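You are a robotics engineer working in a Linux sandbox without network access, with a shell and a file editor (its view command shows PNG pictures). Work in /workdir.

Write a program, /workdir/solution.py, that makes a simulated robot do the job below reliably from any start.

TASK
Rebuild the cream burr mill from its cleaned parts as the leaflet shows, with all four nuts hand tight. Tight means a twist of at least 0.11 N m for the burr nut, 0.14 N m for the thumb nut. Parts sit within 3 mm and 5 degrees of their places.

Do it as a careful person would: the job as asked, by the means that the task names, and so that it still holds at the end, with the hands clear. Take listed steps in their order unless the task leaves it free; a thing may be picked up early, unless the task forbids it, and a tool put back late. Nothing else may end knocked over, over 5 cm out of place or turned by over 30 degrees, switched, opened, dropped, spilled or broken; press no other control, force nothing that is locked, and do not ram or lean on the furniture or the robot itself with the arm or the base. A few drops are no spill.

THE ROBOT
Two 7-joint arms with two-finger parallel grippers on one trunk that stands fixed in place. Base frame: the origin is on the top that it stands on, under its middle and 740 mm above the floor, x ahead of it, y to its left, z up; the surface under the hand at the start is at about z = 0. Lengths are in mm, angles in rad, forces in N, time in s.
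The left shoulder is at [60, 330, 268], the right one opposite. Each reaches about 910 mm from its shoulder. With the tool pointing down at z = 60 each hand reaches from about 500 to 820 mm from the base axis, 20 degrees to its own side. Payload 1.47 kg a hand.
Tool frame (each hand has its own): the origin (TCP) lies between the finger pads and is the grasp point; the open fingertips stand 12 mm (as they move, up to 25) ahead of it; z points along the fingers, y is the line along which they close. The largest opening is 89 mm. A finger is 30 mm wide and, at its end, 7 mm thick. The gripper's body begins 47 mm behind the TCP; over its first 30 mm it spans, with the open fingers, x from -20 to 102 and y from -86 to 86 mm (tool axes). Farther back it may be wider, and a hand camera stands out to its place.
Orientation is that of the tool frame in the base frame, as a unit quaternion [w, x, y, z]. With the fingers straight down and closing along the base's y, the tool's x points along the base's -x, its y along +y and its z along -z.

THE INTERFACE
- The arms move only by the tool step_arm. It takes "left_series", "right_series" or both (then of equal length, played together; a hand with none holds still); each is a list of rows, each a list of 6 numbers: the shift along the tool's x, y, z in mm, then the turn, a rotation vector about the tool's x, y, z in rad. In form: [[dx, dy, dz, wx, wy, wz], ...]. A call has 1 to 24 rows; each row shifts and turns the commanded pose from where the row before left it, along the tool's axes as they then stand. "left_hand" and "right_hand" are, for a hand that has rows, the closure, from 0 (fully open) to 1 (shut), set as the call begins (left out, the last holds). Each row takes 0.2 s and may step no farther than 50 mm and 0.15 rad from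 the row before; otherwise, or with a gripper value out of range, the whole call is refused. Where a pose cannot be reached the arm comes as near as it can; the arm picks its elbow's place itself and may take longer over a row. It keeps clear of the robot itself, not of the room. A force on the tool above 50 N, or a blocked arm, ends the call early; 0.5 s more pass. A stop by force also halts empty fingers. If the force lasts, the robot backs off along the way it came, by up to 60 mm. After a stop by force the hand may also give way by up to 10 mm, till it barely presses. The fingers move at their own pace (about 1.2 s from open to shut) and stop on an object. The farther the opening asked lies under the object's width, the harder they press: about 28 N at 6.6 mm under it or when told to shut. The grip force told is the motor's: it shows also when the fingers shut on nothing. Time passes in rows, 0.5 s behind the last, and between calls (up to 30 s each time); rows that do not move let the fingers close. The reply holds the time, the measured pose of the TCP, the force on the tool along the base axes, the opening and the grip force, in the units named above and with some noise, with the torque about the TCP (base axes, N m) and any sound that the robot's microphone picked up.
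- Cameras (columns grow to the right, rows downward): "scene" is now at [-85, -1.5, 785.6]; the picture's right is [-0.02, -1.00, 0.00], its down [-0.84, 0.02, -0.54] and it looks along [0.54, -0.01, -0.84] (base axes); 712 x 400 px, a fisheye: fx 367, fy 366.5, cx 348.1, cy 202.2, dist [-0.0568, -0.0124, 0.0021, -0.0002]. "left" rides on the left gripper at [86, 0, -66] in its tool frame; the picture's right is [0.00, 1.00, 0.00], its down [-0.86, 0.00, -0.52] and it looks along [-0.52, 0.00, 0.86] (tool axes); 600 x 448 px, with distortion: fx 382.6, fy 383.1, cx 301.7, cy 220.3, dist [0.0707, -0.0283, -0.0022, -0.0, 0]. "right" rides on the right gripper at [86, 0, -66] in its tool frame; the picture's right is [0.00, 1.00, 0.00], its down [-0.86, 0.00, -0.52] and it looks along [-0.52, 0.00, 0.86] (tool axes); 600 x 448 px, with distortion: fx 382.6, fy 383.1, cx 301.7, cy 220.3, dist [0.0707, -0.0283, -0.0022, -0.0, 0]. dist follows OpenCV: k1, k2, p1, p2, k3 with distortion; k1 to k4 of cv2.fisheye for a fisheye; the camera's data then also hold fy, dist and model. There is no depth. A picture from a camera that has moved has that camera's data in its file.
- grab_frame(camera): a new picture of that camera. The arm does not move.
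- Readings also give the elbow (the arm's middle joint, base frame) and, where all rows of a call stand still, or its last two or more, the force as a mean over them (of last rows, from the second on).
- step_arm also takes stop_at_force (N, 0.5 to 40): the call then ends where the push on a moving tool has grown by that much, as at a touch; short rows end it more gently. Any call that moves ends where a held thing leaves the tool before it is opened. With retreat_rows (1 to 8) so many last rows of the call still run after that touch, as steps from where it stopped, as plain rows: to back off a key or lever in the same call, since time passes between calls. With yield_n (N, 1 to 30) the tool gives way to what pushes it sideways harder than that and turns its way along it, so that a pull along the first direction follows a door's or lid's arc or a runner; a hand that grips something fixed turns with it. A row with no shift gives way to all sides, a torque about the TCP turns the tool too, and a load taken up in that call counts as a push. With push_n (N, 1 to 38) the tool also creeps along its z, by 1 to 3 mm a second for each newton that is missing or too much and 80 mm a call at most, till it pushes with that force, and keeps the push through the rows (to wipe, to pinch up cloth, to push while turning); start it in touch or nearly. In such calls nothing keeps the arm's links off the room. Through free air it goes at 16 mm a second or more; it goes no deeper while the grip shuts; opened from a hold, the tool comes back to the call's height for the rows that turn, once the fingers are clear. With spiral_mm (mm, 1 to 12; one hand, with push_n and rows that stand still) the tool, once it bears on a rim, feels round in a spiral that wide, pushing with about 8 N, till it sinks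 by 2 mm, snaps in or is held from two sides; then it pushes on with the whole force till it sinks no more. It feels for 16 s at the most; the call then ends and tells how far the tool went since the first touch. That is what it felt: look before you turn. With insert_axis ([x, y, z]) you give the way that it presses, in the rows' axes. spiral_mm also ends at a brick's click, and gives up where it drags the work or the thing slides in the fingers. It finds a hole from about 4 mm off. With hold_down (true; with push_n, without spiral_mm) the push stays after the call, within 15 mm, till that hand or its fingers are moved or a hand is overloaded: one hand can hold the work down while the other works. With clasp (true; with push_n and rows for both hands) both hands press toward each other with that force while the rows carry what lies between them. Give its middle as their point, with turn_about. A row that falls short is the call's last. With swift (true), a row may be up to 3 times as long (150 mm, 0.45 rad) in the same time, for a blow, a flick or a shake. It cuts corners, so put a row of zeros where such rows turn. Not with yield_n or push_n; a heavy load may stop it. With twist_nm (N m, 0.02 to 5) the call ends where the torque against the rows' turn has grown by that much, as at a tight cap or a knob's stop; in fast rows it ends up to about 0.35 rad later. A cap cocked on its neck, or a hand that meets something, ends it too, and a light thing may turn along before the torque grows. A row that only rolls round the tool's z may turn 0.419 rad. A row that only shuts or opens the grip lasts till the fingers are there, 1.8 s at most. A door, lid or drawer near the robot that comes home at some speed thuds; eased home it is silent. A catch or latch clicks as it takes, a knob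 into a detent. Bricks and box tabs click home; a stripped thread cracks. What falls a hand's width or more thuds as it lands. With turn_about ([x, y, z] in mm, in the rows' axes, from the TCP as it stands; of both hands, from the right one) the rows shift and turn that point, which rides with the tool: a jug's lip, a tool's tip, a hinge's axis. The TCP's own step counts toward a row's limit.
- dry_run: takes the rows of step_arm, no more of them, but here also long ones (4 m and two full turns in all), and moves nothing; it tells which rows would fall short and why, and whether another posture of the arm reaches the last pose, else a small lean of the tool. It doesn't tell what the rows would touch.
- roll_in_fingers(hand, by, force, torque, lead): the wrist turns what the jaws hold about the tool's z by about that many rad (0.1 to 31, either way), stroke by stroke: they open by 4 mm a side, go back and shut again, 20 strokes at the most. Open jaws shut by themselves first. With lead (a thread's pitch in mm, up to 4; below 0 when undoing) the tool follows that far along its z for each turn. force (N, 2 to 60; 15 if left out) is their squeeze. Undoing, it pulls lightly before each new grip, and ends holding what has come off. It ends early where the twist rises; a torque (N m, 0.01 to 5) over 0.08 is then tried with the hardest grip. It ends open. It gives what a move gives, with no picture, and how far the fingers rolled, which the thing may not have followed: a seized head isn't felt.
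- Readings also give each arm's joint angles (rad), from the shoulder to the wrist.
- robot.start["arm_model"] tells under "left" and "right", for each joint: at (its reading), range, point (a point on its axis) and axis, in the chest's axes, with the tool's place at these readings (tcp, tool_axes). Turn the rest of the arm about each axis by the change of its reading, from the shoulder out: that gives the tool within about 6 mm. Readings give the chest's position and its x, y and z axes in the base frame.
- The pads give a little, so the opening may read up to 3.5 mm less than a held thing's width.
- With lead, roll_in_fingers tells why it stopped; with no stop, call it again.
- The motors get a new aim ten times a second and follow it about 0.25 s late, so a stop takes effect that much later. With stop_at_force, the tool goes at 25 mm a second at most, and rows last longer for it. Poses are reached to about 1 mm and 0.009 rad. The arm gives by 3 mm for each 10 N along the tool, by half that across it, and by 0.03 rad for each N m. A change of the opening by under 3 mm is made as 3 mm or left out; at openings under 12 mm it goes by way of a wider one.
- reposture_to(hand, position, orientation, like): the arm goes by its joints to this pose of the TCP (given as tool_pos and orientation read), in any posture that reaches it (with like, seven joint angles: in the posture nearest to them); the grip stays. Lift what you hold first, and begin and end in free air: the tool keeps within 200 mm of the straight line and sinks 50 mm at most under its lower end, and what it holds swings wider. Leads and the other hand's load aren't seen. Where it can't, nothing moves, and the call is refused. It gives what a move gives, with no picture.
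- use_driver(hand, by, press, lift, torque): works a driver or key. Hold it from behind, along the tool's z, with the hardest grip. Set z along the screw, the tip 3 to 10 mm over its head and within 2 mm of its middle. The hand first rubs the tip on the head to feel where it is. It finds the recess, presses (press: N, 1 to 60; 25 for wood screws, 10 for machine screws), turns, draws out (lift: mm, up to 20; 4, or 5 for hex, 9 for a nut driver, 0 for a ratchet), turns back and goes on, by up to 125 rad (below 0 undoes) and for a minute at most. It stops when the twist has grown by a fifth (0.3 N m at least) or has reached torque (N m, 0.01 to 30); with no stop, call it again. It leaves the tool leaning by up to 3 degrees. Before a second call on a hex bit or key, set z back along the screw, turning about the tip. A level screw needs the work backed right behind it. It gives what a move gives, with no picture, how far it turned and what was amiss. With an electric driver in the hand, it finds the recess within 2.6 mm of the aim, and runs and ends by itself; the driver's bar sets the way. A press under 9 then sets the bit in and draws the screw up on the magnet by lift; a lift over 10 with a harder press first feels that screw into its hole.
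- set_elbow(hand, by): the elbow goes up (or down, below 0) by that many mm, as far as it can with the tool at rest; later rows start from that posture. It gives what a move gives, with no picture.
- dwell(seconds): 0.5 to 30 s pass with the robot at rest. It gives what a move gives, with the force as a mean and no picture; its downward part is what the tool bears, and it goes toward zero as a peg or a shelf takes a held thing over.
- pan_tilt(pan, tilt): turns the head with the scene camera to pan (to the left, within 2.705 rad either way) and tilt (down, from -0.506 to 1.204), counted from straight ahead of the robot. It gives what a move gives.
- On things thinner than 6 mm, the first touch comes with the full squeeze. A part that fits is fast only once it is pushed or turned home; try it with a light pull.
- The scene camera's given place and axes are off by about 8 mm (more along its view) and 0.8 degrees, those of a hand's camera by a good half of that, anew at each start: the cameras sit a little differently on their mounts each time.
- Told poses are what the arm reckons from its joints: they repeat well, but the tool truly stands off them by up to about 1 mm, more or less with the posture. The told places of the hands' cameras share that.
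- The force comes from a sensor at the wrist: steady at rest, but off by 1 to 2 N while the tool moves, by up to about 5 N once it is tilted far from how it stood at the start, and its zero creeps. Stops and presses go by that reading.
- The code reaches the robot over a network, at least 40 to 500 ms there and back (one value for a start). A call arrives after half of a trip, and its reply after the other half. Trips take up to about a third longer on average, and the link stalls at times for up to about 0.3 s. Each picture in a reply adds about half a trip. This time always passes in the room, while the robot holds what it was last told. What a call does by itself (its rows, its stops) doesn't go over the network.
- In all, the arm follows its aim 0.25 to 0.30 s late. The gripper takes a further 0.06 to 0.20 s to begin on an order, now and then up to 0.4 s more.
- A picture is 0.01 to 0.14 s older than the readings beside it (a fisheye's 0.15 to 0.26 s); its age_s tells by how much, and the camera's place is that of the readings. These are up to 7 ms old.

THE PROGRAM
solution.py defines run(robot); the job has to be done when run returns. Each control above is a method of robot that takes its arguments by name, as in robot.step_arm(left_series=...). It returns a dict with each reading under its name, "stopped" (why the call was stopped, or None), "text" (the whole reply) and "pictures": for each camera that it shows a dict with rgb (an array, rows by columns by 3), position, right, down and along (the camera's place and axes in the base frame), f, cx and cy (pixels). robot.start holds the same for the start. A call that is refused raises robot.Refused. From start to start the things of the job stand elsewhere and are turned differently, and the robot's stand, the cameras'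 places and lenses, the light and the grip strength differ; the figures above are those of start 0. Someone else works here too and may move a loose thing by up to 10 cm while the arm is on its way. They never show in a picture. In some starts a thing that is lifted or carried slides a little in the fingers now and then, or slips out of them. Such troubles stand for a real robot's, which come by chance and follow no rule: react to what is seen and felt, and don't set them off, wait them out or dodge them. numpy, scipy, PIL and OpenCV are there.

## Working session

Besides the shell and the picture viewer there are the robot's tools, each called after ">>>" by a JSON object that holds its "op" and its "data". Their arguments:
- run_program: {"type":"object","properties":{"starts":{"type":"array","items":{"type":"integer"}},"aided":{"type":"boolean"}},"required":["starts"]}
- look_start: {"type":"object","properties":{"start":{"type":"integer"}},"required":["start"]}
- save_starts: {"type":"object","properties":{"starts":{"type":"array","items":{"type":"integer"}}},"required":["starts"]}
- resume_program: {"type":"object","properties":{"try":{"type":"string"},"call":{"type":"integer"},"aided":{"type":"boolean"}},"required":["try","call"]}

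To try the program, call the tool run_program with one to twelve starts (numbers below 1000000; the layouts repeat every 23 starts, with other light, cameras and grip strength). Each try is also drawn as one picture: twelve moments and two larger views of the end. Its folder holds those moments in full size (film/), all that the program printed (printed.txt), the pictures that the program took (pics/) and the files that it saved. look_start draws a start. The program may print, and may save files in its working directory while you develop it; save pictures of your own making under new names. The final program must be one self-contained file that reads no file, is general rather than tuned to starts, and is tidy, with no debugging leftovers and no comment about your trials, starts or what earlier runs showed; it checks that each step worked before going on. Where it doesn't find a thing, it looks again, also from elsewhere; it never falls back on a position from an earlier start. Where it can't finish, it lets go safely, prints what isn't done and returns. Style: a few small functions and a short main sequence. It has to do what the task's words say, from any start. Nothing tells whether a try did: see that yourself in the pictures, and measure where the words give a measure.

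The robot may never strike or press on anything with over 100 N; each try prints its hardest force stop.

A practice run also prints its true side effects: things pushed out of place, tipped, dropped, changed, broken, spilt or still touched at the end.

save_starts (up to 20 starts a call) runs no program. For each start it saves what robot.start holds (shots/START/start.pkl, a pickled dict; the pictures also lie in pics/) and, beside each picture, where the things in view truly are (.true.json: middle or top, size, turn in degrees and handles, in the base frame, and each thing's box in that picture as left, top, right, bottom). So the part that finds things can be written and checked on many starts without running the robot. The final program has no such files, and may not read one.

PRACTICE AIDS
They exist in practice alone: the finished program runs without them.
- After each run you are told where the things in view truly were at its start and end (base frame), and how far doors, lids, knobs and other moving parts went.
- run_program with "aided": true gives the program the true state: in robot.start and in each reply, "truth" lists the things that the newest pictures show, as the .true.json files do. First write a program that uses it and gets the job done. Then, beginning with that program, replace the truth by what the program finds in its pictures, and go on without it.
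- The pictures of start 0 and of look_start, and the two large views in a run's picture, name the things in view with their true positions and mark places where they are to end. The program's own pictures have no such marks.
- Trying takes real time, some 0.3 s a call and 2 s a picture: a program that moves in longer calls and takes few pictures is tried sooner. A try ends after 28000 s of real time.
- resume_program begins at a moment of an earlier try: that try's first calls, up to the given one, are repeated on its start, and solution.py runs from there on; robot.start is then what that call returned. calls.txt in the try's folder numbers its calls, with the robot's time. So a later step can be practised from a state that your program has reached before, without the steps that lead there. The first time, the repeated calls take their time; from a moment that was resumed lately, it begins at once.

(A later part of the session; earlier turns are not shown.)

View /workdir/v/a.png

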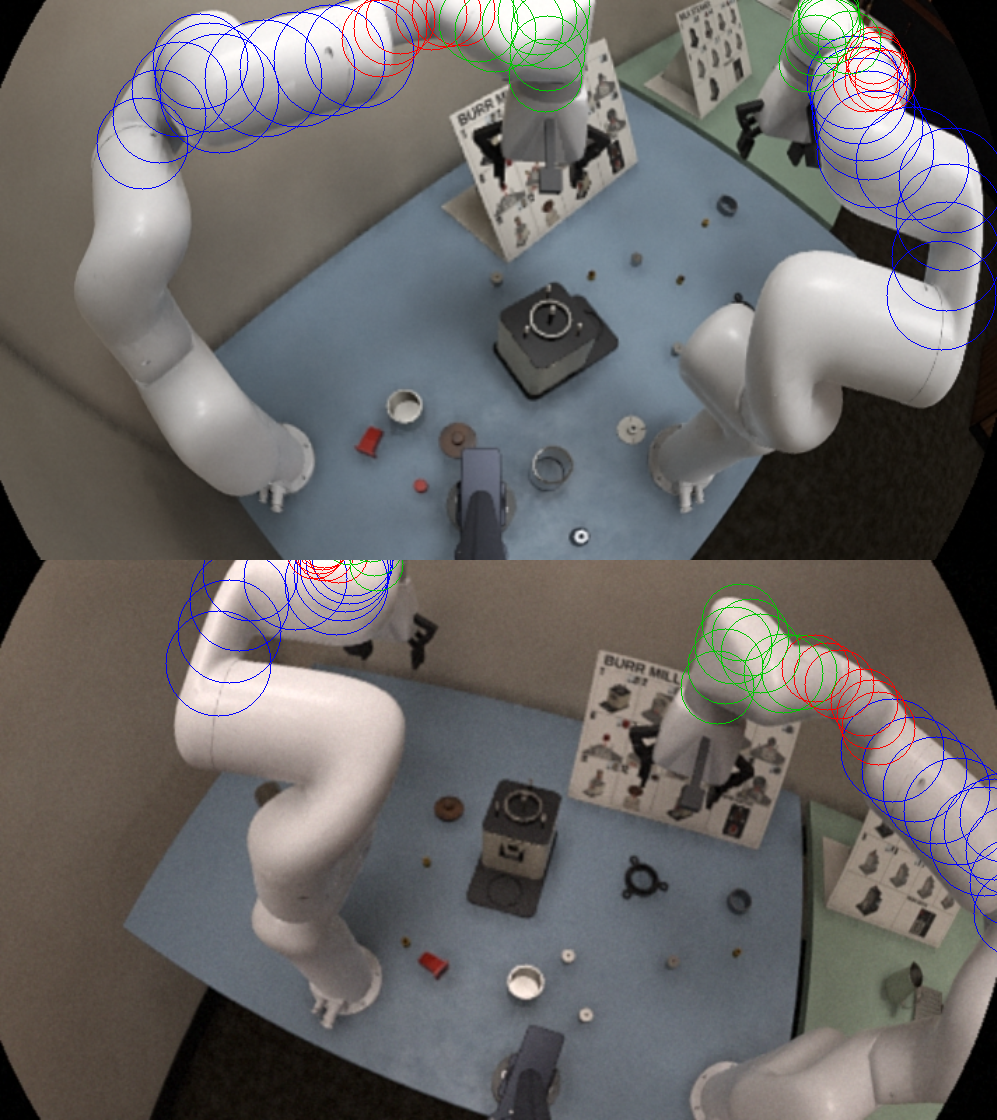

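```bash
cd /workdir && wc -l src/* && cat src/a_head.py src/b_arm.py
```

```text
   63 src/a_head.py
  129 src/b_arm.py
  215 src/c_parts.py
  169 src/d_pic.py
  118 src/e_room.py
  175 src/f_bot.py
  120 src/g_match.py
   57 src/h_survey.py
  119 src/i_find.py
   94 src/j_plan.py
  216 src/k_hand.py
  108 src/l_main.py
 1583 total
"""Rebuilds the burr mill from its parts, in the leaflet's order.

Lengths are in mm, angles in rad, forces in N.  The mill's own frame has its
origin on the table under the shaft, and its front (cup and chute) toward -y.
"""
from collections import Counter
from contextlib import contextmanager, suppress
from dataclasses import dataclass, field, replace
from functools import cached_property

import cv2
import numpy as np
from scipy.ndimage import map_coordinates
from scipy.optimize import least_squares, linear_sum_assignment
from scipy.spatial import ConvexHull
from scipy.spatial.distance import cdist
from scipy.spatial.transform import Rotation

PI = np.pi
UP = np.array([0.0, 0.0, 1.0])
HANDS = ("left", "right")


class Trouble(Exception):
    """A step did not work; the caller may try it another way."""


class Blocked(Trouble):
    """The arm did not get where it was to go."""


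class Refusal(Blocked):
    """The robot did not take a call."""


def wrap(angle):
    return (angle + PI) % (2 * PI) - PI


def unit(v):
    return v / (np.linalg.norm(v, axis=-1, keepdims=True) + 1e-12)


def turn(axis, angle):
    """Rotation matrices about the x (0), y (1) or z (2) axis."""
    i, j = (axis + 1) % 3, (axis + 2) % 3
    m = np.zeros(np.shape(angle) + (3, 3))
    m[..., axis, axis] = 1
    m[..., i, i] = m[..., j, j] = np.cos(angle)
    m[..., j, i] = np.sin(angle)
    m[..., i, j] = -np.sin(angle)
    return m


def apply(m, v):
    return (m @ np.asarray(v, float)[..., None])[..., 0]


def downward(yaw, pitch=0.0):
    """Tool axes with the fingers down and the camera on the side opposite to yaw."""
    return turn(2, yaw) @ turn(1, -pitch) @ np.diag([-1.0, 1.0, -1.0])


# ---------------------------------------------------------------- the arms' geometry
# Given for the right arm with all joints at zero, from its shoulder; the left one is its mirror image.

SHOULDER = {"left": np.array([60.0, 330.0, 268.0]), "right": np.array([60.0, -330.0, 268.0])}
MIRROR = {"left": np.array([1.0, -1.0, 1.0]), "right": np.ones(3)}
ELBOW, WRIST, TCP = np.array([[52.5, 0, 293], [-25, 0, 635.5], [-101, 0, 882.3]])
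JOINT_AT = [np.zeros(3)] * 3 + [ELBOW, WRIST, WRIST, TCP]
TOOL_AXES = np.diag([-1.0, -1.0, 1.0])
LOWEST = np.array([-3.054, -2.024, -3.054, -0.052, -3.054, -1.658, -3.054])
HIGHEST = np.array([3.054, 2.059, 3.054, 3.159, 3.054, 3.106, 3.054])
LINK_CAPSULES = [  # link, one end, other end, radius
    (0, (0, 0, -250), (0, 0, -10), 49), (1, (0, 30, 0), (0, 60, 0), 47),
    (2, (0, 76, -8), (0, 76, 122), 48), (2, (0, 35, 122), (0, -8, 122), 48), (2, (0, 0, 155), (0, 0, 190), 46),
    (3, (15, 15, 220), (52, 30, 293), 46), (3, (52, -5, 293), (52, -70, 293), 45),
    (4, (30, -75, 320), (-25, -75, 385), 42), (4, (-25, -35, 385), (-25, 0, 385), 44),
    (4, (-25, 0, 420), (-25, 0, 500), 44), (5, (-25, -20, 530), (-25, -55, 570), 34),
    (5, (-25, -55, 605), (-25, -55, 640), 36), (6, (-25, -20, 635), (-25, 5, 635), 39),
    (6, (-63, 0, 642), (-101, 0, 630), 41), (6, (-101, 0, 660), (-101, 0, 720), 42)]
HAND_CAPSULES = [  # in the tool frame: body, motor box, camera and its stalk
    ((3, 18, -130), (3, 18, -66), 36), ((3, -18, -130), (3, -18, -66), 36), ((-42, 0, -104), (-42, 0, -84), 22),
    ((45, 0, -114), (70, 0, -94), 13), ((93, 0, -75), (93, 0, -75), 23)]
POST_CAPSULES = [((0, 0, 10), (0, 0, 25), 53), ((-35, 0, 62), (35, 0, 62), 30), ((5, 0, 110), (-170, 0, 730), 22),
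                 ((-150, 0, 790), (-150, 0, 790), 110)] + [((-98, y, 92), (64, y, 92), 14) for y in (-18, 0, 18)]


def beads(a, b, radius):
    """A capsule as a row of balls (x, y, z, radius)."""
    count = int(np.ceil(np.linalg.norm(np.subtract(a, b)) / (0.85 * radius))) + 1
    return np.c_[np.linspace(a, b, count), np.full(count, radius)]


FLANGES = [(x + 50 * np.cos(a), y + 50 * np.sin(a), 2, 16) for x, y, _ in SHOULDER.values() for a in np.arange(20) * PI / 10]
FIXED = np.vstack([beads(*c) for c in POST_CAPSULES] + [FLANGES])
EYE, EYE_TILT = np.array([86.0, 0.0, -66.0]), 0.543  # the hand camera in the tool frame


def fingertip(gap):
    """How far the fingertips stand ahead of the TCP at this opening."""
    return np.sqrt(55.0 ** 2 - (gap / 2 - 9) ** 2) - 31.0


def body(gap, load=None):
    """The arm as balls: their link, their place with all joints at zero, and their radius."""
    tip, hand = fingertip(gap), [beads(*c) for c in HAND_CAPSULES]
    for side in (-1, 1):
        hand += [beads((x, side * (gap / 2 + 5), tip - 9), (x, side * (gap / 2 + 8), -20), 10) for x in (-8, 8)]
        hand.append(beads((0, side * (gap / 2 + 15), -35), (0, side * (gap / 2 + 24), -60), 20))
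    hand = np.vstack(hand + ([] if load is None else [load]))
    hand[:, :3] = TCP + hand[:, :3] @ TOOL_AXES
    balls = np.vstack([np.insert(beads(*c[1:]), 0, c[0], 1) for c in LINK_CAPSULES] + [np.insert(hand, 0, 7, 1)])
    return balls[:, 0].astype(int), balls[:, 1:4], balls[:, 4]


def link_frames(q):
    """Rotation and shift of links 0 to 7 for the postures q (n by 7)."""
    rot, shift = [np.tile(np.eye(3), (len(q), 1, 1))], [np.zeros((len(q), 3))]
    for i, point in enumerate(JOINT_AT):
        rot.append(rot[-1] @ turn(2 - i % 2, q[:, i]))
        shift.append(shift[-1] + apply(rot[-2] - rot[-1], point))
    return np.stack(rot, 1), np.stack(shift, 1)


def place_balls(hand, q, links, points):
    rot, shift = link_frames(q)
    return (apply(rot[:, links], points) + shift[:, links]) * MIRROR[hand] + SHOULDER[hand]


def tool_pose(hand, q):
    rot, shift = (x[0, 7] for x in link_frames(q[None]))
    m = MIRROR[hand]
    return (rot @ TCP + shift) * m + SHOULDER[hand], rot @ TOOL_AXES * np.outer(m, m)


SWINGS = np.r_[0, np.outer([0.05, 0.1, 0.17, 0.25, 0.35, 0.5, 0.7], [1, -1]).ravel()]


def postures(hand, position, axes):
    """Joint angles (poses, ways, 7) for tool poses; nan where a way has no solution.

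    The spare freedom is the wrist's swing out of the arm's upright plane; with it fixed the rest is closed form.
    """
    m = MIRROR[hand]
    p = ((position - SHOULDER[hand]) * m).reshape(-1, 1, 3)
    r7 = (axes * np.outer(m, m) @ TOOL_AXES).reshape(-1, 1, 3, 3)
    across = apply(np.swapaxes(r7, -1, -2), np.cross(UP, p))
    q7 = wrap(np.arctan2(across[..., 0], across[..., 1]) + SWINGS)
    r6 = r7 @ turn(2, -q7)
    wrist = p + apply(r6, WRIST - TCP)
    fore = WRIST - ELBOW
    a, b, u = np.linalg.norm(ELBOW), np.linalg.norm(fore), unit(wrist)
    ways = []
    with np.errstate(invalid="ignore", divide="ignore"):
        q4 = np.arccos(ELBOW @ fore / a / b) + np.arccos(((wrist ** 2).sum(-1) - a * a - b * b) / (2 * a * b))
        bend = turn(1, q4)
        w = unit(ELBOW + apply(bend, fore))
        cos_fore, cos_pin = (bend[..., 2] * w).sum(-1), (r6[..., 1] * u).sum(-1)
        n, pin = unit(bend[..., 2] - cos_fore[..., None] * w), unit(r6[..., 1] - cos_pin[..., None] * u)
        swivel = np.arccos(-cos_fore * cos_pin / np.sqrt((1 - cos_fore ** 2) * (1 - cos_pin ** 2)))[..., None]
        for side in (1, -1):
            v = np.cos(swivel) * pin + side * np.sin(swivel) * np.cross(u, pin)
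            r3 = np.stack([u, v, np.cross(u, v)], -1) @ np.stack([w, n, np.cross(w, n)], -2)
            rest = np.swapaxes(r3 @ bend, -1, -2) @ r6
            q5 = np.arctan2(-rest[..., 0, 1], rest[..., 1, 1])
            q6 = wrap(np.arctan2(-rest[..., 2, 0], rest[..., 2, 2]) - 0.7) + 0.7
            q3 = np.arctan2(r3[..., 2, 1], -r3[..., 2, 0])
            for q3 in (wrap(2 * q3) / 2, wrap(wrap(2 * q3) / 2 + PI)):
                r2 = r3 @ turn(2, -q3)
                q1, q2 = np.arctan2(-r2[..., 0, 1], r2[..., 1, 1]), np.arctan2(-r2[..., 2, 0], r2[..., 2, 2])
                ways.append(np.stack([q1, q2, q3, q4, q5, q6, q7], -1))
    return np.concatenate(ways, 1)


def joint_room(q):
    """The least distance of any joint from its stops."""
    return np.nan_to_num(np.minimum(q - LOWEST, HIGHEST - q).min(-1), nan=-1.0)


def wrist_out(q):
    """How far the wrist stands from the base's axis."""
    rot, shift = link_frames(np.nan_to_num(q.reshape(-1, 7)))
    return np.linalg.norm((rot[:, 4] @ WRIST + shift[:, 4])[:, :2], axis=1).reshape(q.shape[:-1])


def ordinary(q):
    """Whether postures have the elbow up and the wrist bent the usual way; in others the robot picks its own."""
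    return ((joint_room(q) > 0.05) & (np.abs(q[..., 2]) < 0.9) & (np.abs(q[..., 4]) < 0.8)
            & (q[..., 1] > -1.2) & (q[..., 5] > 0.25) & (wrist_out(q) > 100))
```

```bash
cd /workdir && cat src/c_parts.py src/f_bot.py
```

```text
# ---------------------------------------------------------------- the parts and their places

CIRCLE = turn(2, np.arange(36) * PI / 18)[:, :, 0]
LYING = np.roll(np.eye(3), 1, 0)  # axes of a prism that runs along x, with its outline given in y and z


def strung(starts, ends, spacing):
    """Evenly spaced points along a row of lines, and the lines' direction at each."""
    reach = np.r_[0, np.cumsum(np.linalg.norm(ends - starts, axis=1))]
    marks = np.arange(spacing / 2, reach[-1], spacing)
    line = np.searchsorted(reach, marks) - 1
    along = unit(ends - starts)[line]
    return starts[line] + (marks - reach[line])[:, None] * along, along


class Prism:
    """The hull of circles round some corners, drawn up from low to high.

    Its radius, and that of a hole through it, may be given as a pair: at the foot and at the top.
    """

    def __init__(self, radius, low, high, hole=0.0, corners=((0, 0),), axes=np.eye(3)):
        self.heights, self.holes, self.axes = np.array([low, high]), np.broadcast_to(hole, 2), axes
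        self.middle = np.r_[np.mean(corners, 0), 0]
        rims = [(np.insert(np.array(corners, float), 2, z, 1)[:, None] + r * CIRCLE).reshape(-1, 3)
                for r, z in zip(np.broadcast_to(radius, 2), self.heights)]
        self.foot, self.top = (rim[ConvexHull(rims[0][:, :2]).vertices] @ axes.T for rim in rims)
        self.corners = np.vstack([self.foot, self.top])
        along = unit(np.roll(self.foot, -1, 0) - self.foot)
        self.sharp = (along * np.roll(along, 1, 0)).sum(1) < 0.95
        self.normals = np.vstack([unit(np.cross(along, self.top - self.foot)), -axes[:, 2], axes[:, 2]])
        self.offsets = (self.corners @ self.normals.T).max(0)
        self.rims = [self.foot, self.top] + [(self.middle + z * UP + r * CIRCLE) @ axes.T
                                             for r, z in zip(self.holes, self.heights) if r]

    def edges(self, eye, spacing):
        """Points and directions of its rims, of its sharp sides and of those that the eye's rays graze."""
        facing = (self.normals @ eye > self.offsets)[:-2]
        sides = self.sharp | (facing != np.roll(facing, 1))
        return strung(np.vstack(self.rims + [self.foot[sides]]),
                      np.vstack([np.roll(rim, -1, 0) for rim in self.rims] + [self.top[sides]]), spacing)

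    def hides(self, points, eye, skin=0.25):
        rays = eye - points
        toward = rays @ self.normals.T + 1e-9
        meet = (self.offsets - skin - points @ self.normals.T) / toward
        enter, leave = np.where(toward < 0, meet, 0).max(1, initial=0), np.where(toward > 0, meet, 1).min(1, initial=1)
        ends = (points + np.stack([enter, leave])[..., None] * rays) @ self.axes - self.middle
        in_hole = np.hypot(ends[..., 0], ends[..., 1]) < np.interp(ends[..., 2], self.heights, self.holes) + skin
        return (enter < leave) & ~in_hole.all(0)


def slab(half_x, near, far, low, high, corner=0.0):
    return Prism(corner, low, high, 0, [(x * (half_x - corner), y) for x in (-1, 1) for y in (near + corner, far - corner)])


@dataclass(frozen=True, eq=False)
class Kind:
    """A part's shape, and where the fingers take it: how far apart, and with their tips how high over its foot."""
    name: str
    radius: float
    height: float
    prisms: list
    colour: tuple = ()  # its blueness, greenness and brightness against the table's
    width: float = 0.0
    tips: float = 0.0
    alike: int = 24  # the number of its turns that are as good as each other


STUD_ANGLES = np.radians([90, 210, 330])
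STUDS = [(44 * np.cos(a), 44 * np.sin(a)) for a in STUD_ANGLES]
MILL = Kind("mill", 62, 171, [
    slab(61.8, -130.1, 63.5, 0, 12.6, 16.3), slab(55.65, -55.7, 57.6, 12.6, 124.6, 13.9),
    Prism(30.35, 124.6, 140.2, 27.4), Prism(4, 124.6, 171), *(Prism(3, 124.6, 158, 0, [at]) for at in STUDS),
    Prism(31, 12.6, 17.8, 28.5, [(0, -93.5)])], alike=1)
LEAFLET = Kind("leaflet", 210, 265, [Prism(0, -210, 210, 0, [(-96, 0), (97, 0), (57, 265)], LYING)], alike=1)
CUP = Kind("dosing cup", 27, 52, [Prism(27.1, 0, 52, 24.3)], (-0.22, 0, 0.08), 54, 40)
CHUTE = Kind("chute", 27, 34, [
    slab(16, 20, 23, 0, 34), Prism(0, -11, 11, 0, [(-23, 0), (-4, 0), (20, 10), (20, 31), (0, 28), (-23, 12)], LYING)],
    (-0.96, -0.36, -0.47), 22, 12, alike=1)
SWEEPER = Kind("sweeper wheel", 24.5, 14, [Prism(24.5, 0, 3), Prism(8.8, 3, 14, 4.2)], (-0.26, 0, 0.19), 17.5, 8.5)
CONE = Kind("cone burr", 16, 20, [Prism(16, 0, 3.5), Prism((16, 10), 3.5, 20, 4.3)], (-0.09, 0, -0.32), 32, 1.8)
BURR_NUT = Kind("burr nut", 10.5, 17, [Prism(10.3, 0, 15.3), Prism((10.4, 9), 15.3, 17)], (-0.83, -0.31, -0.43), 20.7, 6)
SPACER = Kind("spacer", 7, 16, [Prism(7, 0, 16, 3.5)], (-0.62, 0.11, -0.3), 13, 5)
CARRIER = Kind("burr carrier", 53, 16, [
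    Prism(33.4, 0, 6, 20), Prism(29, 6, 16, 25), *(Prism(9, 0, 6, 3.5, [at]) for at in STUDS)],
    (-0.09, 0, -0.62), 58, 7.5, alike=3)
THUMB_NUT = Kind("thumb nut", 11, 25, [Prism(8, 0, 13, 2.4), Prism(11, 13, 25, 2.4)], (-0.18, 0, 0.1), 22, 17)
RING_BURR = Kind("ring burr", 24.3, 22, [Prism(24.3, 0, 22, (17.4, 21))], (-0.05, 0, -0.39), 49, 14.5)
TUBE = Kind("bean tube", 29, 70, [Prism(29, 0, 10.5, 26), Prism(29, 10.5, 70, 26)], (-0.14, 0, -0.42), 57.5, 40)
STOPPER = Kind("stopper", 29, 30, [Prism(24.5, 0, 8), Prism(29, 8, 16), Prism(10, 16, 30)], (-0.47, -0.04, -0.5), 20, 19)


def block(middle, yaw, half, top, corner=0.0):
    """Something that stands on the table: a rectangle with round corners, up to a height."""
    return [*middle[:2], yaw, half[0] - corner, half[1] - corner, corner, top]


@dataclass(eq=False)
class Thing:
    """A thing in the room; its place is the middle of its foot."""
    kind: Kind
    place: np.ndarray
    axes: np.ndarray = field(default_factory=lambda: np.eye(3))

    @property
    def yaw(self):
        return np.arctan2(self.axes[1, 0], self.axes[0, 0])

    @property
    def middle(self):
        return self.at((0, 0, self.kind.height / 2))

    def moved(self, by):
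        """A copy, shifted along and turned about its own axes."""
        return Thing(self.kind, self.at(by[:3]), self.axes @ Rotation.from_rotvec(by[3:]).as_matrix())

    def turned(self, angle):
        return self.moved((0, 0, 0, 0, 0, angle))

    def at(self, points):
        return self.place + np.asarray(points, float) @ self.axes.T

    def hides(self, points, eye):
        """Whether it stands between these points and the eye."""
        points, eye = (points - self.place) @ self.axes, (eye - self.place) @ self.axes
        return np.any([prism.hides(points, eye) for prism in self.kind.prisms], 0)

    def edges(self, eye, fineness=1.0):
        """Points and directions, in its own frame, of the edges that show from the eye."""
        spacing = fineness * (1.5 + self.kind.radius / 25)
        edges = [prism.edges((eye - self.place) @ self.axes, spacing) for prism in self.kind.prisms]
        points, along = (np.vstack(x) for x in zip(*edges))
        shown = ~self.hides(self.at(points), eye)
        return points[shown], along[shown]

    def blocks(self):
        if self.kind is MILL:
            return [block(self.at((0, -33, 0)), self.yaw, (62, 97), 18, 16),
                    block(self.at((0, -3, 0)), self.yaw, (56, 61), 125, 14), block(self.place, 0, (47, 47), 171, 47)]
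        if self.kind is LEAFLET:
            return [block(self.at((0, (y + 97) / 2, 0)), self.yaw, (210, (97 - y) / 2), min(265, 1.75 * (y + 112)))
                    for y in range(-96, 50, 16)]
        radius = self.kind.radius
        return [block(self.place, 0, (radius, radius), self.place[2] + self.kind.height, radius)]


def blocks_of(things):
    return [b for thing in things for b in thing.blocks()]


def apart(a, b):
    return np.linalg.norm((a.place - b.place)[:2])


@dataclass(frozen=True)
class Hold:
    """How the tool stands on a part: its turn about the part's axis, the part's offset along its x, and its lean."""
    yaw: float = 0.0
    offset: float = 0.0
    pitch: float = 0.0
    turns: tuple = tuple(np.arange(24) * PI / 12)  # of the part in its seat, that leave room for the fingers

    def grip(self, kind):
        """The part in the tool's frame."""
        axes, sine = downward(self.yaw, self.pitch).T, np.sin(self.pitch)
        between_tips = np.array([self.offset, 0, fingertip(kind.width)])
        return Thing(kind, between_tips - axes[:, 2] * (kind.tips + 15 * abs(sine) - self.offset * sine), axes)


def tool_for(thing, grip):
    """The tool's position and axes with which a gripped part stands as this thing does."""
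    axes = thing.axes @ grip.axes.T
    return thing.place - axes @ grip.place, axes


def shifted(yaw, offset, turns):
    """The two holds that close across a direction, with the fingers shifted along it."""
    return Hold(yaw, offset, 0.0, turns), Hold(yaw + PI, -offset, 0.0, turns)


@dataclass(frozen=True, eq=False)
class Step:
    """A part's seat in the mill's frame, and the holds with which it can be put there."""
    kind: Kind
    seat: tuple
    entry: float  # the height of its foot where it meets what guides it
    holds: tuple = (Hold(),)
    twist: float = 0.0  # that a nut needs to be tight, in N m
    lead: float = 0.0  # of a nut's thread

    @property
    def rest(self):
        """The height of its foot where it sinks no more without being turned."""
        return self.entry - 4.5 if self.twist else self.seat[2]

    def seated(self, mill):
        return Thing(self.kind, mill.at(self.seat), mill.axes)


THIRDS = (0.0, 2 * PI / 3, -2 * PI / 3)
STEPS = [
    Step(CUP, (0, -93.5, 14.0), 18, (Hold(PI / 2, turns=(0.0, -0.15, 0.15, -0.3, 0.3)),)),
    Step(CHUTE, (0, -80.0, 75.0), 102, (Hold(PI / 2, -3.5, 0.0, (0.0,)), Hold(-PI / 2, 3.5, -0.15, (0.0,)))),
    Step(SWEEPER, (0, 0, 124.6), 171),
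    Step(CONE, (0, 0, 138.6), 171),
    Step(BURR_NUT, (0, 0, 158.6), 171, twist=0.11, lead=1.25),
    *(Step(SPACER, (*stud, 124.6), 158, shifted(angle, 5.5, (0.0, -0.25, 0.25))) for stud, angle in zip(STUDS, STUD_ANGLES)),
    Step(CARRIER, (0, 0, 140.6), 176, shifted(PI / 2, 3.0, THIRDS)),
    *(Step(THUMB_NUT, (*stud, 146.6), 158, twist=0.14, lead=1.0) for stud in STUDS),
    Step(RING_BURR, (0, 0, 146.6), 176, shifted(PI / 2, 7.5, THIRDS)),
    Step(TUBE, (0, 0, 156.6), 176),
    Step(STOPPER, (0, 0, 218.6), 227)]


# ---------------------------------------------------------------- the robot

class Bot:
    """The robot's controls, its newest readings and what is known of the things round it."""

    def __init__(self, robot):
        self.robot, self.now, self.rng = robot, dict(robot.start), np.random.default_rng(0)
        self.mount = {hand: np.zeros(6) for hand in HANDS}
        self.grips = dict.fromkeys(HANDS)  # what each hand holds, in its tool frame
        self.shunned = {hand: [] for hand in HANDS}  # postures from which a hand did not get to its work
        self.room = self.leaflet = self.mill = None
        self.loose, self.done = [], []  # the parts on the table, and the steps whose parts are on the mill

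    @property
    def mounted(self):
        return [step.seated(self.mill) for step in self.done]

    @property
    def things(self):
        return [thing for thing in (self.leaflet, self.mill) if thing] + self.mounted + self.loose

    def held(self, hand):
        (position, axes), grip = self.pose(hand), self.grips[hand]
        return Thing(grip.kind, position + axes @ grip.place, axes @ grip.axes)

    def holds(self, hand, thing):
        """Notes that the hand has this thing where it now stands."""
        position, axes = self.pose(hand)
        self.grips[hand] = Thing(thing.kind, (thing.place - position) @ axes, axes.T @ thing.axes)

    def call(self, control, **arguments):
        try:
            reply = getattr(self.robot, control)(**arguments)
        except self.robot.Refused as refusal:
            raise Refusal(f"{control} was refused: {refusal}") from None
        if control != "dry_run":
            self.now.update(reply)
        return reply

    def look(self, camera):
        data = self.call("grab_frame", camera=camera)["pictures"][camera]
        if camera not in HANDS:
            return Picture(data, np.zeros(6))
        robot = np.vstack([self.balls(camera, 6), self.balls(other_hand(camera)), FIXED])
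        return HandPicture(data, self.mount[camera], camera, fingers(*self.pose(camera), self.gap(camera)), robot)

    def balls(self, hand, last_link=7, posture=None):
        links, points, radius = body(self.gap(hand))
        q = self.joints(hand) if posture is None else posture
        return np.c_[place_balls(hand, q[None], links, points)[0], radius][links <= last_link]

    def pose(self, hand):
        w, x, y, z = self.now[f"{hand}_orientation"]
        return np.array(self.now[f"{hand}_tool_pos"]), Rotation.from_quat([x, y, z, w]).as_matrix()

    def joints(self, hand):
        return np.array(self.now[f"{hand}_joint angles"])

    def gap(self, hand):
        return self.now[f"{hand}_finger_gap"]

    def follow(self, hand, poses, **options):
        """Moves the tool through poses, a row for each; returns why it stopped early, if it did."""
        poses = [self.pose(hand)] + poses
        rows = [np.r_[(b - a) @ axes, Rotation.from_matrix(axes.T @ then).as_rotvec()].tolist()
                for (a, axes), (b, then) in zip(poses, poses[1:])]
        for first in range(0, len(rows), 24):
            stopped = self.call("step_arm", **{f"{hand}_series": rows[first:first + 24]}, **options)["stopped"]
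            if stopped:
                return stopped
        return None

    def slide(self, hand, position, axes=None, step=20.0, **options):
        """Moves the tool along a straight line, by steps of this length at most."""
        here, now = self.pose(hand)
        spin = np.zeros(3) if axes is None else Rotation.from_matrix(now.T @ axes).as_rotvec()
        count = int(np.ceil(max(np.linalg.norm(position - here) / step, np.linalg.norm(spin) / 0.12, 1)))
        return self.follow(hand, [(here + share * (position - here), now @ Rotation.from_rotvec(share * spin).as_matrix())
                                  for share in np.arange(1, count + 1) / count], **options)

    def settle(self, hand, position, axes):
        """Brings the tool to a pose through what should be free air."""
        for _ in range(2):
            if self.slide(hand, position, axes, step=10, stop_at_force=6):
                raise Blocked("the hand met something")
            miss = np.linalg.norm(self.pose(hand)[0] - position)
            if miss < 0.9:
                return
        if miss > 2.5:
            raise Blocked("the hand does not get there")

    def grip(self, hand, gap):
        if abs(gap - self.gap(hand)) > 1:
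            self.call("step_arm", **{f"{hand}_series": [[0.0] * 6], f"{hand}_hand": float(np.clip(1 - gap / 89, 0, 1))})

    def space(self, hand, gap=None, touching=(), parked=False):
        """The room for one arm; its hand may come close to the things that it is to be touching."""
        other, grip = other_hand(hand), self.grips[hand]
        load = grip and [[*grip.middle, np.hypot(grip.kind.radius, grip.kind.height / 2)]]
        robot = [self.balls(other, posture=self.rest(other) if parked else None), FIXED,
                 beads(SHOULDER[other] - 250 * UP, SHOULDER[other] - 40 * UP, 64)]  # the robot's own margin round a base
        others = [thing for thing in self.things if all(apart(thing, t) > 1 for t in touching)]
        return Space(hand, body(self.gap(hand) if gap is None else gap, load), self.room, np.vstack(robot),
                     blocks_of(others), blocks_of(touching))

    def rest(self, hand):
        toward = (self.room.middle - SHOULDER[hand]) * MIRROR[hand]
        return np.r_[np.arctan2(toward[1], toward[0]), REST[1:]]

    def reposture(self, hand, q):
        position, axes = tool_pose(hand, q)
        return self.call("reposture_to", hand=hand, position=position.tolist(), like=q.tolist(),
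                         orientation=np.roll(Rotation.from_matrix(axes).as_quat(), 1).tolist())["stopped"]

    def glide(self, hand, goal):
        """Goes slowly to a posture near by; the robot keeps the tool's way but picks the elbow's itself."""
        start = self.joints(hand)
        (a, now), (b, then) = tool_pose(hand, start), tool_pose(hand, goal)
        count = int(max(np.linalg.norm(b - a) / 18, Rotation.from_matrix(now.T @ then).magnitude() / 0.1)) + 1
        return self.follow(hand, [tool_pose(hand, q) for q in np.linspace(start, goal, count + 1)[1:]])

    def stretch(self, hand, q):
        """One stretch of a way: briskly with an empty hand, slowly with a part in it."""
        carrying = self.grips[hand] is not None
        stopped = carrying and self.glide(hand, q)
        if not stopped and (not carrying or joint_distance(self.joints(hand), q) > 0.2):
            try:
                stopped = self.reposture(hand, q)
            except Refusal:
                stopped = self.glide(hand, q)
        if stopped or joint_distance(self.joints(hand), q) > 0.9:
            raise Blocked(f"the arm did not keep to its way ({stopped})")

    def travel(self, hand, goal):
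        """Takes the arm to a posture, in stretches so short that it keeps to the planned way."""
        path = self.space(hand).route(self.joints(hand), goal, self.rng)
        for a, b in zip(path, path[1:]):
            for q in np.linspace(a, b, int(joint_distance(a, b) / (0.3 if self.grips[hand] else 0.7)) + 2)[1:]:
                self.stretch(hand, q)

    def park(self, hand):
        if joint_distance(self.joints(hand), self.rest(hand)) > 0.4:
            self.travel(hand, self.rest(hand))


def other_hand(hand):
    return HANDS[hand == "left"]


def best_posture(space, positions, axes, near, shunned, margin, extra=0.0):
    """Picks among ways to go through a few poses (options by poses): its cost, its index and the first posture."""
    options, poses = positions.shape[:2]
    axes = np.broadcast_to(axes, (options, poses, 3, 3))
    q = postures(space.hand, positions, axes).reshape(options, poses, -1, 7).swapaxes(1, 2)
    stops = joint_room(q).min(-1)
    usable = ordinary(q).all(-1) & (np.nan_to_num(np.abs(np.diff(q, axis=2)), nan=9).max((2, 3), initial=0) < 0.9)
    for posture in shunned:
        usable &= np.linalg.norm((q[:, :, 0] - posture) * (1, 2, 0, 2, 0, 2, 0.5), axis=-1) > 0.45
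    odd = np.abs(q[..., 2]).max(-1) + np.abs(q[..., 4]).max(-1)
    cost = odd + 0.25 * joint_distance(q[:, :, 0], near) + 2 * np.maximum(0.3 - stops, 0)
    cost += 3 * np.maximum(0.85 - q[..., 3], 0).max(-1) + np.reshape(extra, (-1, 1))
    order = np.argsort(np.where(usable, cost, np.inf), axis=None)[:usable.sum()]
    best = (np.inf, None, None)
    for batch in np.split(order, np.arange(100, len(order), 100)):
        option, way = np.unravel_index(batch, cost.shape)
        if not len(batch) or cost[option[0], way[0]] > best[0]:
            break
        clear = space.clearance(q[option, way].reshape(-1, 7), hand_low=True).reshape(-1, poses).min(1)
        total = np.where(clear >= margin, cost[option, way] + 0.06 * np.maximum(margin + 22 - clear, 0), np.inf)
        k = np.argmin(total)
        if total[k] < best[0]:
            best = (total[k], option[k], q[option[k], way[k], 0])
    return best
```

```bash
cd /workdir && cat src/e_room.py src/j_plan.py
```

```text
# ---------------------------------------------------------------- the room and the ways through it

def block_distance(points, blocks):
    x, y, yaw, half_x, half_y, corner, top = np.array(blocks, float).reshape(-1, 7).T
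    dx, dy = points[..., 0, None] - x, points[..., 1, None] - y
    along = np.abs(dx * np.cos(yaw) + dy * np.sin(yaw)) - half_x
    across = np.abs(dy * np.cos(yaw) - dx * np.sin(yaw)) - half_y
    beside = np.hypot(np.maximum(along, 0), np.maximum(across, 0)) - corner
    return np.hypot(np.maximum(beside, 0), np.maximum(points[..., 2, None] - top, 0)).min(-1, initial=1e3)


class Room:
    """The table, with a wall on each side where no floor shows.  Beside it all below TALL counts as taken."""
    TALL = 300.0

    def __init__(self, pictures):
        middle, self.yaw, self.half, floor = find_table(pictures)
        self.middle = np.r_[middle, 0]
        self.unknown = 270.0  # things up to this height may stand anywhere until they have been found
        bases, floor = self.local(np.array(list(SHOULDER.values()))), self.local(floor)
        self.low, self.high = (
            sign * np.where((sign * floor > self.half + 500).sum(0) > 100, self.half + 400,
                            np.maximum(self.half - 10, (sign * bases).max(0) + 215)) for sign in (-1, 1))

    def local(self, points):
        return ((points - self.middle) @ turn(2, self.yaw))[..., :2]

    def inside_edge(self, points):
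        return (self.half - np.abs(self.local(points))).min(-1)

    def inside_walls(self, points):
        return np.minimum(self.local(points) - self.low, self.high - self.local(points)).min(-1)


@dataclass
class Space:
    """Tells how far an arm in given postures keeps from the room, the things in it and the robot."""
    hand: str
    shape: tuple
    room: Room
    robot_balls: np.ndarray
    blocks: list
    arm_blocks: list = field(default_factory=list)  # these only the arm has to avoid, not the hand

    def clearance(self, q, hand_low=False):
        links, points, radius = self.shape
        balls = place_balls(self.hand, q, links, points)
        out, links, radius = balls[:, links >= 2], links[links >= 2], radius[links >= 2]
        height = out[..., 2]
        robot = cdist(out.reshape(-1, 3), self.robot_balls[:, :3]) - self.robot_balls[:, 3]
        gaps = [self.room.inside_walls(out), robot.min(-1).reshape(height.shape), block_distance(out, self.blocks),
                np.where(links < 7, block_distance(out, self.arm_blocks), 1e3),
                np.where(links > 2, np.maximum(self.room.inside_edge(out) + 90, height - Room.TALL), 1e3),
                np.where((links == 2) | (links == 7) & hand_low, 1e3, height - self.room.unknown)]
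        return np.minimum((np.min(gaps, 0) - radius).min(1), self.self_clearance(balls))

    def self_clearance(self, balls):
        links, _, radius = self.shape
        apart = links[:, None] - links[None]
        i, j = np.nonzero((apart >= 4) | (apart == 3) & (links[:, None] == 7))
        return (np.linalg.norm(balls[:, i] - balls[:, j], axis=-1) - radius[i] - radius[j]).min(1) + 8

    def is_free(self, a, b, margin):
        """Whether the straight way between two postures keeps the margin; near its ends, as much as they do."""
        length = joint_distance(a, b)
        for count in (7, 3 + int(length / 0.04)):
            steps = np.linspace(0, 1, count)
            way = a + steps[:, None] * (b - a)
            clear = np.minimum(self.clearance(way), wrist_out(way) - 50)
            needed = np.minimum(clear[0] + 60 * length * steps, clear[-1] + 60 * length * (1 - steps)) - 3
            if (clear < np.minimum(needed, margin)).any():
                return False
        return True

    def detours(self, start, goal, rng, tilt, margin):
        """Free postures to go by, the nearest first; without tilt the hand points as it does at the ends."""
        via = start + rng.random((600, 1)) * (goal - start)
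        via[::3, 0], via[1::3, 0] = start[0], goal[0]
        shift = rng.normal(size=(600, 3)) * rng.uniform(0.1, 1.0, (600, 1)) * (0.4, 1.0, 1.0)
        via[:, [0, 1, 3]] += shift
        via[:, 5] -= shift[:, 1] + shift[:, 2]
        via += tilt * (0.5 * rng.normal(size=via.shape) * (1, 1, 0.3, 1, 0.3, 1, 1)
                       + rng.random((600, 1)) * (REST - via) * (0, 1, 1, 1, 1, 1, 0))
        via = via[ordinary(via)]
        via = rng.permutation(via[self.clearance(via) > margin + 5])[:120]
        return via[np.argsort(joint_distance(start, via) + joint_distance(via, goal))]

    def route(self, start, goal, rng, margin=25.0):
        """Postures from start to goal with free straight ways between them."""
        if self.is_free(start, goal, margin):
            return [start, goal]
        trees = [[start]], [[goal]]
        for tilt in (0.0, 0.0, 0.3, 0.6, 1.0, 1.0, 1.0):
            for q in self.detours(start, goal, rng, tilt, margin):
                ways = []
                for tree in trees:
                    tried = tree[:1] + sorted(tree[1:], key=lambda way: joint_distance(way[-1], q))[:2]
                    ways.append(next((way for way in tried if self.is_free(way[-1], q, margin)), None))
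                    if ways[-1]:
                        tree.append(ways[-1] + [q])
                if all(ways):
                    return self.shortened(ways[0] + [q] + ways[1][::-1], margin)
        raise Blocked("no free way for the arm")

    def shortened(self, path, margin):
        if len(path) < 3:
            return path
        far = next(k for k in range(len(path) - 1, 0, -1) if k == 1 or self.is_free(path[0], path[k], margin))
        return path[:1] + self.shortened(path[far:], margin)


REST = np.array([0.0, -0.45, 0.0, 1.1, 0.0, 0.6, 0.0])  # raised over its base, out of the other arm's way


def joint_distance(a, b):
    return np.linalg.norm((a - b) * (1.0, 1.0, 0.8, 0.8, 0.5, 0.5, 0.2), axis=-1)


# ---------------------------------------------------------------- choosing hand, hold and way

MARGINS = (6.0, 0.0, -6.0)  # of room round the arm: the wider ones are tried first
BACK_OFF = 70.0  # how far from a part on the table the hand begins its straight approach


@dataclass
class Reach:
    """A way to get a hand over a thing: its cost, the thing turned as it suits, and the posture to come by."""
    cost: float
    hand: str = None
    hold: Hold = None
    thing: Thing = None
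    posture: np.ndarray = None


def opening(kind):
    return min(kind.width + 18, 89)


def best_reach(bot, hand, hold, things, rise, space, margin, extra=0.0):
    grip = hold.grip(things[0].kind) if hold else bot.grips[hand]
    positions, axes = (np.array(x) for x in zip(*(tool_for(thing, grip) for thing in things)))
    back = -BACK_OFF * axes[:, :, 2] if rise is None else rise * UP
    line = np.stack([positions + share * back for share in (1.0, 0.5, 0.0)], 1)
    cost, k, posture = best_posture(space, line, axes[:, None], bot.joints(hand), bot.shunned[hand], margin, extra)
    return Reach(cost) if k is None else Reach(cost, hand, hold, things[k], posture)


def reach_table(bot, hand, hold, part, margin, turns=None):
    """For taking a part from the table, or setting it down there."""
    turns = np.arange(part.kind.alike) * 2 * PI / part.kind.alike if turns is None else turns
    space = bot.space(hand, opening(part.kind), touching=[part], parked=True)
    return best_reach(bot, hand, hold, [part.turned(a) for a in turns], None, space, margin)


def safe_height(bot):
    """A height at which a part's foot passes over the mill and all that is on it."""
    return 20 + max(thing.place[2] + thing.kind.height for thing in [bot.mill] + bot.mounted)


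def reach_seat(bot, hand, hold, step, margin):
    space = bot.space(hand, step.kind.width + 8, touching=[bot.mill] + bot.mounted, parked=True)
    seats = [step.seated(bot.mill).turned(a) for a in hold.turns]
    askew = 2 * np.abs(hold.turns) * (np.ptp(hold.turns) < 1)
    return best_reach(bot, hand, hold, seats, safe_height(bot) - step.seat[2], space, margin, askew)


def leaning_holds(kind):
    yaws = (0.0,) if kind.alike == 24 else (PI / 2, -PI / 2)
    return [Hold(yaw, 8 * np.sign(pitch) * (kind is not CHUTE), pitch)
            for pitch in (0.0, -0.3, 0.3, -0.55, 0.55, -0.8) for yaw in yaws]


def free_spots(bot, part):
    """Places on the table with room for the part, those on its way to the mill first."""
    spots = level_grid(bot.room.middle, 800, 40).reshape(-1, 3)
    feet = [(0, 0), *(shoulder[:2] for shoulder in SHOULDER.values())]
    room = np.min([block_distance(spots, blocks_of(bot.things)), cdist(spots[:, :2], feet).min(1) - 170,
                   bot.room.inside_edge(spots) - 40], 0) - part.kind.radius
    way = np.linalg.norm(spots - part.place, axis=1) + 0.3 * np.linalg.norm(spots - bot.mill.place, axis=1)
    return spots[room > 25][np.argsort((way - 3 * np.minimum(room, 70))[room > 25])]


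def relay_spot(bot, take, then):
    """Where the part that take picks up can be set down so that then's hand gets it with then's hold."""
    kind = take.thing.kind
    spots = [spot for spot in free_spots(bot, take.thing)
             if all(230 < np.linalg.norm((spot - SHOULDER[r.hand])[:2]) < 700 for r in (take, then))]
    for spot in spots[:30]:
        for yaw in bot.rng.permutation(np.arange(max(8 // kind.alike, 1)) * PI / 4):
            there = Thing(kind, spot, turn(2, yaw))
            leave = reach_table(bot, take.hand, take.hold, there, 14.0)
            if leave.cost < 2.5 and reach_table(bot, then.hand, then.hold, there, 14.0).cost < 2.5:
                return leave
    return None


def plan(bot, part, step):
    """How to take the part, and where to: its seat, or a spot on the table if no hand can take it straight there."""
    for margin in MARGINS:
        seats = [reach_seat(bot, hand, hold, step, margin) for hand in HANDS for hold in step.holds]
        seats = [seat for seat in seats if seat.hand]
        direct = [(reach_table(bot, seat.hand, seat.hold, part, margin), seat) for seat in seats]
        if any(take.hand for take, _ in direct):
            return min(direct, key=lambda pair: pair[0].cost + pair[1].cost)
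        takes = [reach_table(bot, hand, hold, part, margin) for hand in HANDS for hold in leaning_holds(part.kind) if seats]
        for take in sorted((t for t in takes if t.hand), key=lambda t: t.cost + 1.5 * abs(t.hold.pitch))[:4]:
            leave = relay_spot(bot, take, min(seats, key=lambda seat: seat.cost))
            if leave:
                return take, leave
    raise Trouble("no hand gets at it")
```

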